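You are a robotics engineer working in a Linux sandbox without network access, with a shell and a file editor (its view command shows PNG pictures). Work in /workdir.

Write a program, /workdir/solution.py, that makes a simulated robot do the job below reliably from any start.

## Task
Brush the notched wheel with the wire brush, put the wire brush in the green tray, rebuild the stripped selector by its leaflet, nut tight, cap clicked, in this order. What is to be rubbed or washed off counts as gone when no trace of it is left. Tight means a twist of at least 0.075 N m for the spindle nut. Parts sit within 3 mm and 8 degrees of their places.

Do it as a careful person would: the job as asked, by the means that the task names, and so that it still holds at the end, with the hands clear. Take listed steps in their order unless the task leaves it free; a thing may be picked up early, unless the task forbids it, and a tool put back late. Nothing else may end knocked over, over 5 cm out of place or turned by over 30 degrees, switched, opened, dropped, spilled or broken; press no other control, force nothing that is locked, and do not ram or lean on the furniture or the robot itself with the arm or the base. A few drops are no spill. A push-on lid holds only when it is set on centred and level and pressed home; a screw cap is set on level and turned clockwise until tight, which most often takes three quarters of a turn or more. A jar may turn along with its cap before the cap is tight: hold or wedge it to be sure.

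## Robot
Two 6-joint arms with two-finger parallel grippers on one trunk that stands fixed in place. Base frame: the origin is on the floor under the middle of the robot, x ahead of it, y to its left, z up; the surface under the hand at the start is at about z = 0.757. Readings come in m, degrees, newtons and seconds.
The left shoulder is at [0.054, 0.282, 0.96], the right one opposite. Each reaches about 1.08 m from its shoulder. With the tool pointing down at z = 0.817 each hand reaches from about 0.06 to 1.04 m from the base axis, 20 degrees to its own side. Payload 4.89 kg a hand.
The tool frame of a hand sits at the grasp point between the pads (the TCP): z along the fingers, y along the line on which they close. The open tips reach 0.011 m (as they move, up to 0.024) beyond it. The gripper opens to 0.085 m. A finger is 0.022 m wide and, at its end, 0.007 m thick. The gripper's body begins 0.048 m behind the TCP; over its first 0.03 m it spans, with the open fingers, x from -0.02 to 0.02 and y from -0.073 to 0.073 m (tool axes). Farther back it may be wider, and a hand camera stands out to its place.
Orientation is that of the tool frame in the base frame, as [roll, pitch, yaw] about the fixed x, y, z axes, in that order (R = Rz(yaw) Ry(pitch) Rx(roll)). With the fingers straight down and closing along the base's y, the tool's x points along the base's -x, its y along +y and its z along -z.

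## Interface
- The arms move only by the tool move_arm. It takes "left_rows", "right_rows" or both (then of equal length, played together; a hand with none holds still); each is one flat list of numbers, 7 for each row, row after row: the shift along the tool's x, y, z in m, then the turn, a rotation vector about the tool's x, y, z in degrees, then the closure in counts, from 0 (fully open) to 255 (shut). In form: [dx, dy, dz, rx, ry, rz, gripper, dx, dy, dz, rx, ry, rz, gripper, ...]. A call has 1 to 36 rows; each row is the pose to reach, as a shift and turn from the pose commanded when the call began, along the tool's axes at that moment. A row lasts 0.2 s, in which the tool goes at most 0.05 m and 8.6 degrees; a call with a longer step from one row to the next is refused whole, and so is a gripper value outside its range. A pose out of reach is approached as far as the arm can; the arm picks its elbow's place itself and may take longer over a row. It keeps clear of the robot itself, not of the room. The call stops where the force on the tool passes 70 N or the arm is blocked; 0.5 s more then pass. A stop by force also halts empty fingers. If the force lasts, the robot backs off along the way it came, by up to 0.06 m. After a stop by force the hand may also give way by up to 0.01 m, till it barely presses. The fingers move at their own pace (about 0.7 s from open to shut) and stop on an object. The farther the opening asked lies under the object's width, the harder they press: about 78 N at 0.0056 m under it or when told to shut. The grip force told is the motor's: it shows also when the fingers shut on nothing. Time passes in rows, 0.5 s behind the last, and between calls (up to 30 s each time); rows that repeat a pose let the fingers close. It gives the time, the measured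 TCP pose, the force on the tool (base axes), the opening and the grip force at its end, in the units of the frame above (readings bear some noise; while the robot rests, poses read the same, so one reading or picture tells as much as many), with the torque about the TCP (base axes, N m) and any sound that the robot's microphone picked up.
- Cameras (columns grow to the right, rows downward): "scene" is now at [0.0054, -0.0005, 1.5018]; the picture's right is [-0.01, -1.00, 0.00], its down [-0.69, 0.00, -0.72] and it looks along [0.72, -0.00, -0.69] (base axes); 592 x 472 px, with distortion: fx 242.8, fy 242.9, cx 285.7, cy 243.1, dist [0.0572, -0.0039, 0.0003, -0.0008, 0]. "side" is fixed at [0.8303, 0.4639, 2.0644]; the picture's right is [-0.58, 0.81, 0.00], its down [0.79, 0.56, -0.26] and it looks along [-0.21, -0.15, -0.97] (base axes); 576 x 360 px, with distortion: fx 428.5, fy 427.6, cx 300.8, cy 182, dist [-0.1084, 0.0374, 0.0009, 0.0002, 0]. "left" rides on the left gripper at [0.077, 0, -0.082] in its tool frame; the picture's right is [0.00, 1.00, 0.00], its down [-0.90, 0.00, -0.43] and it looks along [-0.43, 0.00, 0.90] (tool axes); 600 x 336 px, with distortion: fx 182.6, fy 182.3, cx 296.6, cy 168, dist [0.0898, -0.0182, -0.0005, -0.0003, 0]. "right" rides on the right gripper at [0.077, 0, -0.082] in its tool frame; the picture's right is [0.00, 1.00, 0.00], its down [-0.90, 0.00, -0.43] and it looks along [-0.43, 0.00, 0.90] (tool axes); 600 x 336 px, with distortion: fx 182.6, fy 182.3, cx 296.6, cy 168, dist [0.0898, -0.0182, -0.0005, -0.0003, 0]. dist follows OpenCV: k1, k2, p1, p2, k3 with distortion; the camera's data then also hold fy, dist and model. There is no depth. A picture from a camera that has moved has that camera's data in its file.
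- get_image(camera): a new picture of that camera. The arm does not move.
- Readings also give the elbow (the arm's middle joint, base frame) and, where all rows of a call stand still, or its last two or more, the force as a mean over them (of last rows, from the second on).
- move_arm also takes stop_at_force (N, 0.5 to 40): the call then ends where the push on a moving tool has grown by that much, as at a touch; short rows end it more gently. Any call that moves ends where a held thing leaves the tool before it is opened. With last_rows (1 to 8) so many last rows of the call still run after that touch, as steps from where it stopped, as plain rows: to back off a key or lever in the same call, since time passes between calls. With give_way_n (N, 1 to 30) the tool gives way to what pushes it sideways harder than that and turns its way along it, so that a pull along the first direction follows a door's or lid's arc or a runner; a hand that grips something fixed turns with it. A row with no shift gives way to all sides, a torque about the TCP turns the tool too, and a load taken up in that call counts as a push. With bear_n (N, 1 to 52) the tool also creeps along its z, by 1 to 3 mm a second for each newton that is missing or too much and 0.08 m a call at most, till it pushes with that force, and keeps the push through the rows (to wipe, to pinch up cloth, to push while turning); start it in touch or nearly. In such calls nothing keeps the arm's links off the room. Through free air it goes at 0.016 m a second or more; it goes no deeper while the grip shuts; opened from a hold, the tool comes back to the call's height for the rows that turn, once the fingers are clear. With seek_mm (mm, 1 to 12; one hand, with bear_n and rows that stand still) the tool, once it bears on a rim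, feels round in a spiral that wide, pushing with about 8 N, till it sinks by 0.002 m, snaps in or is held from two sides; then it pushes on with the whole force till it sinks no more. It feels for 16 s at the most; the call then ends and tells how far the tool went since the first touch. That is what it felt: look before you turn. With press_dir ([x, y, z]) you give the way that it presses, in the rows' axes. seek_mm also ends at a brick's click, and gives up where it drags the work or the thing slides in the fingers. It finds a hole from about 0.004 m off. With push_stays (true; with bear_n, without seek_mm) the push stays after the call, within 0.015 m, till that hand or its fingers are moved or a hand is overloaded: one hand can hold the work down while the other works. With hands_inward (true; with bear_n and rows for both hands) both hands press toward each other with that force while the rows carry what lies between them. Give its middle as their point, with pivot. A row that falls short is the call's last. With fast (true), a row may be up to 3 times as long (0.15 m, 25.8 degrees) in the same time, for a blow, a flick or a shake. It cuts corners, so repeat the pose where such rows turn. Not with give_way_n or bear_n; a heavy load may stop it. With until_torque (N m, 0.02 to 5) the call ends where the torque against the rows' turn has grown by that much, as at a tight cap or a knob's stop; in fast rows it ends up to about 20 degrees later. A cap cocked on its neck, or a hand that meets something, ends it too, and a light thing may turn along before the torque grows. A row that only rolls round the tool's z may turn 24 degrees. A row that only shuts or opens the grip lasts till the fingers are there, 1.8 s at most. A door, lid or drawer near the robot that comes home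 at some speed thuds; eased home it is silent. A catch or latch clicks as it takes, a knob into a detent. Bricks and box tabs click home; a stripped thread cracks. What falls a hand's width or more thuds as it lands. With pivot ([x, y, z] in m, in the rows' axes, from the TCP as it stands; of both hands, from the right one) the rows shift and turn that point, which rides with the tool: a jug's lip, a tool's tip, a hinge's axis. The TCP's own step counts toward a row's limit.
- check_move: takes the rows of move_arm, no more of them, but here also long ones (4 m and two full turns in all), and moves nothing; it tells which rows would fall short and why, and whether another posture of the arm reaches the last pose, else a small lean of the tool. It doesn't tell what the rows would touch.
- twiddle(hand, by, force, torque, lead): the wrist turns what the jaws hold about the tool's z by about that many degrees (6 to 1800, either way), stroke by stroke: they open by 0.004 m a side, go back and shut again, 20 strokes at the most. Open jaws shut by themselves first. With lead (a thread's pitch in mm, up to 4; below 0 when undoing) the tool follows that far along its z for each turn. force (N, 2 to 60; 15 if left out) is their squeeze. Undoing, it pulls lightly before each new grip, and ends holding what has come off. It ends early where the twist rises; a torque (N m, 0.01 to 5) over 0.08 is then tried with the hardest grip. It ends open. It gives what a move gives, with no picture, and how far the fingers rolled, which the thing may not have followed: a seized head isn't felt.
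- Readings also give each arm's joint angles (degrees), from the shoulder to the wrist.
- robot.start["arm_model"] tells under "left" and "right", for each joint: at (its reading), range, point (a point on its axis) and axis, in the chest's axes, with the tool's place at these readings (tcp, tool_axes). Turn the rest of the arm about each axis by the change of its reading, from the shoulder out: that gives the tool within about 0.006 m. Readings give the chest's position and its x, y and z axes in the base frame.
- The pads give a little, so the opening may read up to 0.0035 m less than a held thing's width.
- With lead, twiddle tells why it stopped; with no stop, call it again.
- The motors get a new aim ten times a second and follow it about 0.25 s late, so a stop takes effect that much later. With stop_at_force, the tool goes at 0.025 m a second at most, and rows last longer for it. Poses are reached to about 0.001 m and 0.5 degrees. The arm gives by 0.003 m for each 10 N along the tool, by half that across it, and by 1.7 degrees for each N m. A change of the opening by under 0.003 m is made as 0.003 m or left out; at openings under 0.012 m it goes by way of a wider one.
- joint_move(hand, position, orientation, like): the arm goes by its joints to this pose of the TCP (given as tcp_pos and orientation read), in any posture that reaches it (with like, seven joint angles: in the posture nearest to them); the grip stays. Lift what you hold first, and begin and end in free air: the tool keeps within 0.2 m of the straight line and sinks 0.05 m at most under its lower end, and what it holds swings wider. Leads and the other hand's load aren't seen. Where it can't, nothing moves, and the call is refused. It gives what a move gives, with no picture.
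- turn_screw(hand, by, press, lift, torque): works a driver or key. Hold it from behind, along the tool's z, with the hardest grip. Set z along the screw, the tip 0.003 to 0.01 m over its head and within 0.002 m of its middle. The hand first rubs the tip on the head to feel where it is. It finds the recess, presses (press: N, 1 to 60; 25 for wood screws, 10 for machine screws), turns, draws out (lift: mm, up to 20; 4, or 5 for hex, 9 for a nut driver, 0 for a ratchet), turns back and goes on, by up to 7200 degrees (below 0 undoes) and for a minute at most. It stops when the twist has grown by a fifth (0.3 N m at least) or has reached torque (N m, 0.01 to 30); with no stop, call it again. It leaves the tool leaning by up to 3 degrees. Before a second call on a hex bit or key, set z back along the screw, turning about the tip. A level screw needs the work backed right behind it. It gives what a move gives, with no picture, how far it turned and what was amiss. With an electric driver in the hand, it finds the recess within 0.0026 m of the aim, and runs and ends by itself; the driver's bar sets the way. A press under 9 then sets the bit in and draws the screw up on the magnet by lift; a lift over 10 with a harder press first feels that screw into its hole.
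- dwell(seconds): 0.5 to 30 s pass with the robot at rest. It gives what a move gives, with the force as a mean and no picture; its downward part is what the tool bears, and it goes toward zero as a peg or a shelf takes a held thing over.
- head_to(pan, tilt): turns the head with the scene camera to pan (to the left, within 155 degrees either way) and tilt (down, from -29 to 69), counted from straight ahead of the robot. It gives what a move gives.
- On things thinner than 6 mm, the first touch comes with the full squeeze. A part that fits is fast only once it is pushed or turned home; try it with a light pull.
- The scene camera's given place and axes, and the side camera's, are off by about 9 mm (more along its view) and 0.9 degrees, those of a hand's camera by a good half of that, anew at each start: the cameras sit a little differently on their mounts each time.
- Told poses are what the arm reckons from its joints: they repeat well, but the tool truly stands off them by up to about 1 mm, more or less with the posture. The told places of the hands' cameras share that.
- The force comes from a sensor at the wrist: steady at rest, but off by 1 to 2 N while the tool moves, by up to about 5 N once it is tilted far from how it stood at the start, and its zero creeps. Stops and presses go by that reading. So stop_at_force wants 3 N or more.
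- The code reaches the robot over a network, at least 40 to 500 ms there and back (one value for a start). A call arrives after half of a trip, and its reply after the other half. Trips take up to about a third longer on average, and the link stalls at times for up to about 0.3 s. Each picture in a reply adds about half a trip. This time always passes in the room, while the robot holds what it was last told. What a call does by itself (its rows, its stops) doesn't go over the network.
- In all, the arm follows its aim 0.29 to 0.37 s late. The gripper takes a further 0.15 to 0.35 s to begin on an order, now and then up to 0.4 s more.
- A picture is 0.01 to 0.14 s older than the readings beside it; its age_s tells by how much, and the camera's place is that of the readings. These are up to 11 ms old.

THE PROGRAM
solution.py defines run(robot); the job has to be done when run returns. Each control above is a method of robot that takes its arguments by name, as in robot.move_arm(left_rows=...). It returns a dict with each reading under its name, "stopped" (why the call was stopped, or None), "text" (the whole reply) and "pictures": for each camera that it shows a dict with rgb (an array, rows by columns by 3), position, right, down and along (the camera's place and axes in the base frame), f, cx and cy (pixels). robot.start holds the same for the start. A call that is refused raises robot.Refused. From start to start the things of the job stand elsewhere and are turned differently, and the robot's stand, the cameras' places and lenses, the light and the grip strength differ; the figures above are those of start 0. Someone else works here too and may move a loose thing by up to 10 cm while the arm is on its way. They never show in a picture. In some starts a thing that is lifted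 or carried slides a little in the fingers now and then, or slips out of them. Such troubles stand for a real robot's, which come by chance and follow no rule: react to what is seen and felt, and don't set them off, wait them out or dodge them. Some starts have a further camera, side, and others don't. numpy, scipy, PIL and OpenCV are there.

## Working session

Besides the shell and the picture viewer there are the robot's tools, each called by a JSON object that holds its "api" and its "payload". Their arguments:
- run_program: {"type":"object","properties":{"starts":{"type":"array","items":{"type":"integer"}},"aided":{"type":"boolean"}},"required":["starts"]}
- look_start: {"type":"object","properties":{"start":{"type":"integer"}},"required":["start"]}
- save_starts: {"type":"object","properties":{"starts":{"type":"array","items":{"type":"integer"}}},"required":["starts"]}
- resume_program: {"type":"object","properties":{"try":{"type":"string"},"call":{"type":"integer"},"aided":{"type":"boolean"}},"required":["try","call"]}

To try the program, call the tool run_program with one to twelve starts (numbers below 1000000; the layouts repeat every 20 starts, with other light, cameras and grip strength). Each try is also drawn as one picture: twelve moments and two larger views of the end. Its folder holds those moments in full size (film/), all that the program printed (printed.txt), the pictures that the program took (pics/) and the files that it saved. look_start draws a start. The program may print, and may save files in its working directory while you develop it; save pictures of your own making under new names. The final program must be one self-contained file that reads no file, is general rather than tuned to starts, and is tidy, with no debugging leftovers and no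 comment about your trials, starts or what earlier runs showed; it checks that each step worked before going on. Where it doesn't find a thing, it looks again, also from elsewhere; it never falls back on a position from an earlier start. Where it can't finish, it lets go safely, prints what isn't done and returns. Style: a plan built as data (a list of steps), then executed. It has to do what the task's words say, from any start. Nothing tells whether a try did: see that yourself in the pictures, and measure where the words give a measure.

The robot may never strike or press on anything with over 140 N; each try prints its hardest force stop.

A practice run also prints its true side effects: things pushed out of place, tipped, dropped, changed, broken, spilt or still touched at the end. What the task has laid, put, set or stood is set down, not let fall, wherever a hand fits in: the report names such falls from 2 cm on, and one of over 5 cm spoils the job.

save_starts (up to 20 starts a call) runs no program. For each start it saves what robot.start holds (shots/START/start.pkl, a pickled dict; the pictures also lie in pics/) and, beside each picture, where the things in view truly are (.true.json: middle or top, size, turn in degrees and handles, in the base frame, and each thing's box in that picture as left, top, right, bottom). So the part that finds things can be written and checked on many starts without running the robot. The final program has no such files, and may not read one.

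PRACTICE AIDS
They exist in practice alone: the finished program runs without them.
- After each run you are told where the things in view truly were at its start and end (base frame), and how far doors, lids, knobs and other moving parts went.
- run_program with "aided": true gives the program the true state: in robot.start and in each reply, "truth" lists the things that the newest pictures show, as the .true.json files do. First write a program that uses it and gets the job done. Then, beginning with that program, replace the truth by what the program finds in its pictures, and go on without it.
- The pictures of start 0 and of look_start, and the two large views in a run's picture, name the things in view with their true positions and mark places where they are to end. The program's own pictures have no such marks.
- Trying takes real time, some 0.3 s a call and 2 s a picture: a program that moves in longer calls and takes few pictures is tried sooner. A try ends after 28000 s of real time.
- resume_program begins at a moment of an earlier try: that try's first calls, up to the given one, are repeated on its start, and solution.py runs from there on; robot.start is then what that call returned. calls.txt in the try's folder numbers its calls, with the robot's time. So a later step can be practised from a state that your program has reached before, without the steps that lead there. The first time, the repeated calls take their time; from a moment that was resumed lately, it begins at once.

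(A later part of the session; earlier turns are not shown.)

```bash
cd /workdir && cat src/50_shop.py src/55_survey.py src/70_brush.py
```

```text
# ---------------------------------------------------------------- moving about the bench

BENCH_GUESS = 757.0
# Heights over the bench that are kept free, for things that may have come to lie or stand there unnoticed.
OVER_LYING, OVER_STANDING, OVER_SELECTOR = 30.0, 75.0, 100.0
PARTS_AREA = (-390, 400), (-250, 130)
NEAR_AREA = (-170, 170), (-170, 170)
WIDE_AREA = (-400, 600), (-300, 320)
# Camera places (in the frame of the board), with the tool's yaw and lean.
HIGH_VIEWS = ([((-250, y, 440), 0, 0) for y in (-230, -140, -50, 40)]
              + [((x, y, 430), 0, 0) for x, y in zip(range(-140, 600, 100), itertools.cycle((-60, -190)))])
LOW_VIEWS = ([((x, -195, 175), 0, 0) for x in range(-275, 400, 110)]
             + [((x, y, 260), 0, 0) for x, y in ((520, -150), (480, 0))]
             + [((x, 110, 260), 0, 20) for x in range(420, 100, -90)]
             + [((x, -40, 215), 0, 0) for x in range(330, -300, -120)])
NEAR_VIEWS = [((x, y, 200), 0, 0) for x, y in ((-100, -140), (0, -140), (100, -140), (100, 0), (0, 0), (-100, 0))]
GRAIN_VIEWS = [((0, 0, 150), 0, -22), ((0, -90, 160), 0, 35), ((-60, 0, 145), -85, 15), ((0, -20, 250), 0, 0),
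               ((60, 0, 145), 85, 15), ((0, 20, 150), 60, -22)]
# Camera offsets from a thing, as shares of the camera's height over it, with the tool's lean.
CLOSE_VIEWS = [((-0.45, 0.75), 20), ((-1.0, 0), 25), ((-0.45, -0.75), 20), ((-0.1, 0), 0)]


class Workshop:
    """The two hands and what is known of the bench.

    loose: the bodies that lie about; fitted: those on the housing.
    """

    def __init__(self, robot):
        self.robot = robot
        self.left, self.right = self.hands = Hand(robot, "left"), Hand(robot, "right")
        self.bench, self.scale = BENCH_GUESS, 0.96
        self.board = self.housing = self.tray = None
        self.clutter = np.zeros((0, 3))
        self.loose, self.fitted = [], []

    @property
    def selector(self):
        return [self.housing, *self.fitted]

    def mounted(self, part):
        return next(body for body in self.fitted if body.model is part)

    def move_selector(self, pose):
        change = pose @ inv(self.housing.pose)
        self.housing, *self.fitted = (Body(body.model, change @ body.pose, self.scale) for body in self.selector)

    @property
    def front(self):
        """A frame on the bench in front of the board, midway between the arms, with x to the back."""
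        line = self.board.world([(x, -235, 0) for x in range(-300, 301, 10)])
        x, y, _ = line[np.abs(line[:, 1]).argmin()]
        return shift(x, y, self.bench) @ turn(Z, heading(self.board.pose[:3, 1]))

    def bodies(self, without=None):
        fixed = [self.board, *self.selector] if self.housing else []
        return [body for body in (*fixed, self.tray, *self.loose) if body is not None and body is not without]

    def relief(self, without=None, floor=0.0):
        return Relief(self.bench + floor, self.bodies(without), self.clutter)

    def ground(self):
        return Relief(self.bench, [body for body in (self.board, *self.selector, self.tray) if body])

    def overlaps(self, body, without=None):
        """Whether a body takes up the room of one that is known to lie there."""
        points = body.world(0.8 * body.model.feelers + 0.2 * body.model.mass_centre)
        return any(length(body.middle - other.middle) < 6 or other.model.contains(other.local(points)).mean() > 0.2
                   for other in self.loose if other is not without)

    def nearer_hand(self, point):
        """The hand to look at this point with: an empty one, and the nearer of two."""
        return min(self.hands, key=lambda hand: (bool(hand.load), length(hand.base - point)))

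    def other(self, hand):
        return self.right if hand is self.left else self.left

    def park(self, hand):
        rest = pointing((470, 520 * hand.side, self.bench + 390))
        if length((hand.aim - rest)[:3, 3]) > 20 and not hand.load:
            self.travel(hand, rest, alone=False)

    def travel(self, hand, goal, opening=None, floor=OVER_LYING, alone=True):
        """Bring a hand to a pose in free air, over whatever is in the way; the other hand makes room."""
        if alone:
            self.park(self.other(hand))
        relief = self.relief(floor=floor if length((goal - hand.aim)[:2, 3]) < 160 else max(floor, OVER_STANDING))
        gaps = {hand.gap, hand.gap if opening is None else opening}

        def is_clear(pose):
            return all(hand.is_clear(hand.within_reach(pose), relief, gap) for gap in gaps)

        start, end = hand.aim, goal
        level = min(start[2, 3], end[2, 3])
        while level < self.bench + 420 and not all(map(is_clear, [start] + hand.path(start, end, 20, 7))):
            level += 25
            start, end = (hand.within_reach(raised(pose, max(0, level - pose[2, 3]))) for pose in (hand.aim, goal))
        if start[2, 3] > hand.aim[2, 3]:
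            hand.go(start)
        hand.go(end, goal, opening=opening)

    def look_from(self, hand, pose, floor):
        self.travel(hand, pose, None if hand.load else FULL_GAP, floor)
        view = hand.look()
        if hand.load:
            view.free = uncovered(view, hand.held.hulls)
        return view

    def viewpoint(self, hand, place, yaw, lean, relief):
        """The tool pose with the camera as near to this place as reach and room allow."""
        for rise in range(0, 300, 10):
            pose = hand.within_reach(camera_at(place + rise * Z, yaw, lean))
            if hand.is_clear(raised(pose, -1), relief, hand.gap if hand.load else FULL_GAP):
                break
        return pose

    def sweep(self, frame, stations, hand=None, floor=OVER_STANDING):
        """Pictures from stations in a frame whose y points to the back, each by the nearer hand."""
        relief = self.relief(floor=floor + 2)
        stations = [(apply(frame, place), yaw + heading(frame[:3, 1]), lean) for place, yaw, lean in stations]
        return [self.look_from(h, self.viewpoint(h, *station, relief), floor)
                for h in sorted(self.hands, key=lambda h: abs(h.aim[1, 3]))
                for station in stations if h is (hand or self.nearer_hand(station[0]))]

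    def inspect(self, points, hand=None, floor=OVER_LYING, facing=None):
        """Close pictures of these points from several sides."""
        middle = points.mean(0)
        hand = hand or self.nearer_hand(middle)
        relief, ground = self.relief(floor=floor + 2), self.relief()
        height = 75 + min(length(points - middle).max(), 120)
        facing = hand.bearing(middle) if facing is None else facing

        def station(yaw, offset, lean):
            place = apply(shift(*middle) @ turn(Z, yaw), np.r_[offset, 1] * height)
            pose = self.viewpoint(hand, place, yaw, lean, relief)
            if share_in_sight(pose, points) == 1:
                return pose
            return max(pose, self.viewpoint(hand, place, yaw, lean + 20, relief), key=lambda p: share_in_sight(p, points))

        def cost(yaw, poses):
            eyes = [apply(pose, MOUNT[:3, 3]) for pose in poses]
            hidden = sum(ground.lift(np.linspace(eye, middle, 60)[:45]) > 0 for eye in eyes)
            missed = sum(1 - share_in_sight(pose, points) for pose in poses)
            spread = sum(angle(a - middle, b - middle) for a, b in itertools.combinations(eyes, 2))
            return length(eyes - middle).sum() + 150 * hidden + 500 * missed - spread + 0.4 * abs(yaw - facing)

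        rounds = [(yaw, [station(yaw, *view) for view in CLOSE_VIEWS]) for yaw in hand.bearing(middle) + np.arange(-135, 136, 45)]
        return [self.look_from(hand, pose, floor) for pose in min(rounds, key=lambda entry: cost(*entry))[1]]


# ---------------------------------------------------------------- looking round

def sight_board(shop):
    """Find the parts board roughly, turning the head if it does not show at once."""
    robot = shop.robot
    views = [View(picture) for name, picture in robot.start["pictures"].items() if name != "side"]
    for pan, tilt in ((0, 50), (25, 45), (-25, 45), (0, 35)):
        pose = find_board(views, shop.bench + 9)
        if pose is not None:
            shop.board, shop.housing = Body(BOARD, pose, shop.scale), Body(HOUSING, pose, shop.scale)
            return
        for hand in shop.hands:
            hand.go(raised(hand.aim, shop.bench + 390 - hand.aim[2, 3]))
            shop.park(hand)
        robot.head_to(pan=pan, tilt=tilt)
        views.append(View(robot.get_image(camera="scene")["pictures"]["scene"]))
    raise Trouble("the parts board is not in sight")


def measure_board(shop, views, growth=0):
    """Fit the board to the views, and its size too if it may grow; the housing goes with it."""
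    board = shop.board.at(raised(shop.board.pose, shop.bench - shop.board.foot))
    board = refine(board, views, np.diag([10, 10, 0, 0, 0, 3, growth]), (14, 12, 9, 6, 4, 3, 2, 2))
    board.pose = raised(board.pose, shop.bench - board.foot)
    housing = board.pose @ inv(shop.board.pose) @ shop.housing.pose
    shop.board, shop.scale = board, board.scale
    shop.move_selector(housing)


def calibrate_hand(shop, hand):
    for aside in (0, 100, -100):
        frame = shop.front @ turn(Z, -90) @ shift(aside - 40 * hand.side, 0, 9)
        found = calibrate(shop.sweep(frame, GRAIN_VIEWS, hand, OVER_LYING), frame[:3, 3] - 9 * Z)
        if found:
            hand.fix = found[0]
            return found[1]
    raise Trouble(f"the {hand.name} camera cannot be calibrated")


def sight_tray(shop, views):
    fit, pose = match_rectangles(views, (700, -100, shop.bench + 6), 750, range(-180, 0, 3),
                                 [(is_green, (-144, 144), (-38, 38), 1.0)])
    if fit > 0.85:
        views = best_views(views, pose[:3, 3], 100, 5)
        trays = [refine(Body(TRAY, pose @ shift(slide, 0, -6), shop.scale), views, np.diag([8, 8, 0, 0, 0, 3, 0]), (8, 6, 4, 3, 2, 2))
                 for slide in range(-24, 25, 8)]
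        shop.tray = max(trays, key=lambda tray: rate(tray, views))
    return fit > 0.85


def map_bench(shop):
    """Find the board and the tray, map the clutter round them and calibrate the hand cameras."""
    sight_board(shop)
    for hand in shop.hands:
        hand.go(hand.within_reach(raised(hand.aim, shop.bench + 390 - hand.aim[2, 3])))
    views = shop.sweep(shop.board.pose, HIGH_VIEWS)
    measure_board(shop, views, growth=3)
    shop.clutter = np.vstack([clutter_points([v for v in views if v.hand is hand], shop.bench + 60) for hand in shop.hands])
    shop.bench = np.mean([calibrate_hand(shop, hand) for hand in sorted(shop.hands, key=lambda h: abs(h.aim[1, 3]))])
    for view in views:
        view.correct(view.hand.fix)
    measure_board(shop, views, growth=3)
    if not sight_tray(shop, views):
        raise Trouble("the green tray is not in sight")


def take_stock(shop):
    """Find the brush and the selector's parts."""
    views = shop.sweep(shop.board.pose, LOW_VIEWS)
    measure_board(shop, views, growth=3)
    shop.housing = refine(shop.housing, best_views(views, shop.housing.middle, 70, 6), LEVEL)
    sight_tray(shop, views)
    shop.loose = [Body(SPINDLE, shop.board.frame(*SPINDLE_STAND), shop.scale)]
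    cloud = clutter_points(views, shop.bench)
    clutter = np.vstack([shop.clutter, cloud[cloud[:, 2] > shop.bench + 15]])
    x, y, _ = shop.board.local(clutter).T
    neighbours = KDTree(clutter).query_ball_point(clutter, 15, return_length=True)
    shop.clutter = clutter[((np.abs(x - 10) > 350) | (y > 100)) & (neighbours > 9)]
    explain_clutter(shop, shop.tray)
    spot_brush(shop, views, cloud)
    spot_parts(shop, views, level_grid(shop.board.pose, *PARTS_AREA, 0, 2))


def explain_clutter(shop, body):
    """Take a recognised thing out of the clutter."""
    outside = np.abs(body.local(shop.clutter) - body.model.middle) - (body.model.high - body.model.middle)
    shop.clutter = shop.clutter[outside.max(1) > 14]


def note_found(shop, body):
    shop.loose.append(body)
    explain_clutter(shop, body)


def missing_parts(shop):
    missing = list(KIT)
    for body in (*shop.loose, *shop.fitted, shop.left.load, shop.right.load):
        if body and body.model in missing:
            missing.remove(body.model)
    return missing


def spot_brush(shop, views, cloud):
    """Look closely at the ridges in the cloud until one proves to be the brush."""
    ground, lines = shop.ground(), []
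    in_reach = np.min([length(cloud - hand.base) for hand in shop.hands], axis=0) < 1110
    cloud = cloud[in_reach & (cloud[:, 2] > ground.height(cloud, 4) + 6) & (shop.board.local(cloud)[:, 0] > PARTS_AREA[0][0])]
    for line in find_ridges(cloud, shop.bench, 220 * shop.scale):
        if all(length((line - other)[:3, 3]) > 60 for other in lines):
            lines.append(line)
    guesses = [search_along(BRUSH, shop.scale, line, best_views(views, line[:3, 3], 100, 3), ground) for line in lines[:4]]
    found = []
    for guess in ranked(guesses)[:3]:
        if guess.likeness > 0.5 * LIKELY and all(body.likeness < SURE for body in found):
            found.append(search_along(BRUSH, shop.scale, guess.line, shop.inspect(guess.feelers), ground))
    if any(body.likeness > LIKELY for body in found):
        note_found(shop, ranked(found)[0])


def unknown_lumps(shop, views, grid, least):
    hulls, clutter = [hull for body in shop.bodies() for hull in body.hulls], Relief(shop.bench, (), shop.clutter)
    lumps = find_lumps(views, shop.ground(), grid, hulls[1:], least)
    return [lump for lump in lumps if np.median(clutter.height(lump, 25)) < shop.bench + 45]


def identify(shop, lump):
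    """The part that a lump looks most like from close by, or None."""
    parts = [part for part in missing_parts(shop) if len(lump) > 4 * (part.radius - 15)]
    if not parts:
        return None
    middle, ground = lump.mean(0), shop.ground()
    views = shop.inspect(0.7 * lump + 0.3 * middle + 6 * Z, floor=OVER_STANDING if SPINDLE in parts else OVER_LYING)
    close = unknown_lumps(shop, views, level_grid(shift(*middle), (-80, 80), (-80, 80), 0, 2), 0.055)
    if not any(length(other[:, None] - lump).min() < 3 for other in close):
        return None
    found = search(dict.fromkeys([*parts, NUT, CAP, SPRING]), shop.scale, lump, views, ground)
    return next((levelled(body, views, ground) for body in found if not shop.overlaps(body)), None)


def spot_parts(shop, views, grid):
    """Look closely at whatever lies on the grid until no part is missing."""
    passed, doubtful = [], []
    while missing_parts(shop) and len(passed) < 9:
        lumps = [lump for lump in unknown_lumps(shop, views, grid, 0.035)
                 if all(length(lump.mean(0) - spot) > 12 for spot in passed)]
        if not lumps:
            break
        lump = min(lumps[:max(1, len(missing_parts(shop)) - 2 * len(passed) - 1)], key=lambda lump: lump[0, 1])
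        body = identify(shop, lump)
        if body and body.likeness > SURE and body.model in missing_parts(shop):
            note_found(shop, body)
        else:
            passed.append(lump.mean(0))
            doubtful.append(body)
    for body in ranked(filter(None, doubtful)):
        if body.likeness > LIKELY and body.model in missing_parts(shop) and not shop.overlaps(body):
            note_found(shop, body)


def bore_darkness(cap, views):
    """How much darker than its rim the middle of the cap's lower end is; below 0 for a closed end, 0 if unseen."""
    ratios = [np.median(view.colours(cap.world(np.c_[disc(4.8), np.zeros(32)]))[0])
              / (np.median(view.colours(cap.world(np.c_[disc(1.5), np.zeros(32)]))[0]) + 1)
              for view in views if angle(cap.middle - view.eye, cap.pose[:3, 2]) < 68]
    return np.median(ratios) - 1.2 if ratios else 0


def confirm(shop, body):
    """A fresh fit of a body that is believed to lie there, or None."""
    part, ground = body.model, shop.ground()
    views = shop.inspect(body.feelers, floor=OVER_STANDING if part is SPINDLE else OVER_LYING)
    best = on_own_merit(polish(settle(body, views, ground), views, ground), views, ground)
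    if best.likeness < (SURE if body.score else 1.4 * SURE) or best.score < 0.8 * body.score:
        around = level_grid(shift(*body.middle), *[(-part.radius - 12, part.radius + 12)] * 2, 0, 6).reshape(-1, 3)
        found = ([search_along(part, shop.scale, body.line, views, ground)] if part is BRUSH
                 else search([part], shop.scale, around, views, ground))
        best = ranked([best] + [other for other in found if not shop.overlaps(other, body)])[0]
    if part is CAP:
        best = max((best.at(best.pose @ scaled(way, best.scale)) for way in either_way_up(10)), key=lambda cap: bore_darkness(cap, views))
    return levelled(best, views, ground) if best.likeness > LIKELY else None


def locate(shop, part):
    """A loose part as it lies now, or None; if it is not where it was, search round that place and then all over."""
    place = shop.board.pose
    for extent in ("near", "board", "wide", None):
        for body in [body for body in shop.loose if body.model is part][::-1]:
            fresh = confirm(shop, body)
            shop.loose.remove(body)
            if fresh:
                note_found(shop, fresh)
                return fresh
            place = shop.board.frame(*shop.board.local(body.middle)[:2])
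        if extent is None:
            return None
        frame, stations, area = {"near": (place, NEAR_VIEWS, NEAR_AREA), "board": (shop.board.pose, LOW_VIEWS, PARTS_AREA),
                                 "wide": (shop.board.frame(-40, -50, 20), LOW_VIEWS, WIDE_AREA)}[extent]
        views = shop.sweep(frame, stations)
        if stations is LOW_VIEWS:
            measure_board(shop, views)
        if part is BRUSH:
            spot_brush(shop, views, clutter_points(views, shop.bench))
        else:
            spot_parts(shop, views, level_grid(frame, *area, 0, 2))


def is_still_there(body, view, blockers=()):
    seen = refine(body, [view], np.diag([3, 3, 0, 0, 0, 0, 0]), (2.5, 2, 1.5), blockers)
    return length(seen.middle - body.middle) < 2.3 + body.model.radius / 30 and rate(seen, [view], blockers) > 0.4 * body.score


# ---------------------------------------------------------------- brushing

WHEEL_GRIPS = [Grip((0, 0, 14.5), yaw, 22, cost=abs(yaw) / 4) for yaw in (-18, -33, -48)]
BRUSH_GRIPS = [Grip((60, 0, 22), yaw, 18, depth=10) for yaw in (0, 180)]
BRISTLES, STROKE = 70.0, 22.0


def over_tray(shop, hand):
    """The pose of the held brush on the tray's floor, turned the way that suits the hand."""
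    poses = [shop.tray.frame(0, 0, 4) @ spin for spin in spins(180)]
    return min(poses, key=lambda pose: hand.strain(hand.holding(pose)))


def wait_over_tray(shop, hand):
    shop.travel(hand, hand.within_reach(hand.holding(raised(over_tray(shop, hand), 25))))


def brushing_poses(shop, holder, brusher):
    """The wheel's pose for brushing, low over the bench, and the brush's pose on its rim."""
    relief, side = shop.relief(), holder.side
    bristles_ahead = turn(Z, 0 if brusher.load.pose[0, 0] < 0 else 180)
    for height, back, aside in itertools.product(range(50, 200, 15), (30, 60, 0, 90, -30), (0, 60, -60)):
        wheel = shop.front @ shift(back, aside, height) @ turn(X, -45 * side) @ turn(Z, 90 * side)
        rim = holder.load.at(wheel).frame(-38.5, 0, 5) @ turn(Z, -90 * side) @ turn(X, 90 * side)
        brush = rim @ bristles_ahead @ shift(-BRISTLES * shop.scale)
        strokes = [brush @ shift(way * STROKE) for way in (-1, 1)]
        if (all(holder.is_clear(holder.holding(wheel @ turn(Z, a)), relief, holder.gap) for a in NOTCHES[::2])
                and all(brusher.is_clear(brusher.holding(pose), relief, brusher.gap) for pose in strokes)
                and min(apply(pose, BRUSH.vertices)[:, 0].min() for pose in strokes) > 250):
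            return wheel, brush
    raise Trouble("there is no room for brushing")


def dirty_notches(holder):
    """The notches of the held wheel whose rims look darker than the metal further in."""
    view = holder.look()
    wheel = refine(holder.held, [view], in_plane(holder.pose, turning=3), (2.5, 2, 1.5))

    def lightness(degrees, radii):
        points = [turn(Z, degrees + d)[:3, :3] @ (-radius, 0, 10) for d in (-1, 0, 1) for radius in radii]
        return view.colours(wheel.world(points))[0].mean()

    return [notch for notch in NOTCHES
            if any(lightness(notch + d, (33.5, 34.5)) < 0.85 * lightness(notch + d, (28, 29)) for d in (-4, 4))]


def scrub(brusher, brush):
    """Rub the bristles to and fro over the rim with a steady push."""
    def tool(along, height):
        return brusher.holding(brush @ shift(along, 0, height))

    brusher.go(tool(0, 6))
    if not brusher.touch(tool(0, -10), step=1.5):
        brusher.go(tool(0, 15))
        raise Trouble("the bristles missed the wheel")
    for _ in range(2):
        height = (inv(brush) @ brusher.held.pose)[2, 3]
        brusher.play([tool(STROKE * np.sin(row * np.pi / 3), height) for row in range(1, 37)], bear_n=5)
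        brusher.check_load()
    brusher.go(tool(0, 15))


def brush_wheel(shop):
    brusher = shop.nearer_hand(shop.tray.middle)
    holder = shop.other(brusher)
    make_ready(shop, WHEEL, WHEEL_GRIPS, [holder])
    fetch(shop, BRUSH, BRUSH_GRIPS, [brusher])
    wait_over_tray(shop, brusher)
    fetch(shop, WHEEL, WHEEL_GRIPS, [holder])
    wheel, brush = brushing_poses(shop, holder, brusher)
    shop.travel(holder, holder.holding(wheel))
    ready = brusher.holding(brush @ shift(0, 0, 20))
    aside = shift(*170 * brusher.side * shop.front[:3, 1]) @ ready
    shop.travel(brusher, aside)
    notches = dirty_notches(holder) or NOTCHES
    try:
        for _ in range(4):
            check_hold(holder)
            brusher.go(ready)
            for notch in notches:
                holder.go(holder.holding(wheel @ turn(Z, -notch)))
                scrub(brusher, brush)
            brusher.go(ready, aside)
            holder.go(holder.holding(wheel))
            notches = dirty_notches(holder)
            if not notches:
                break
    finally:
        brusher.move(aside)
    if notches:
        raise Trouble("some crust is left on the wheel")


def put_wheel_aside(shop):
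    loaded = {hand.load.model: hand for hand in shop.hands if hand.load}
    if BRUSH in loaded:
        wait_over_tray(shop, loaded[BRUSH])
    if WHEEL in loaded:
        empty_hand(shop, loaded[WHEEL])


def brush_is_stowed(shop):
    brush = locate(shop, BRUSH)
    return brush and np.all(np.abs(shop.tray.local(brush.world(BRUSH.vertices))) < (148, 38, 42))


def stow_brush(shop):
    hand = next((hand for hand in shop.hands if hand.load), None)
    if not hand and brush_is_stowed(shop):
        return
    hand = hand or fetch(shop, BRUSH, BRUSH_GRIPS, [shop.nearer_hand(shop.tray.middle)])
    if not sight_tray(shop, shop.inspect(shop.tray.feelers, hand)):
        raise Trouble("the green tray is not in sight")
    check_hold(hand)
    set_down(shop, hand, over_tray(shop, hand))
    if not brush_is_stowed(shop):
        raise Trouble("the brush does not lie in the tray")
```

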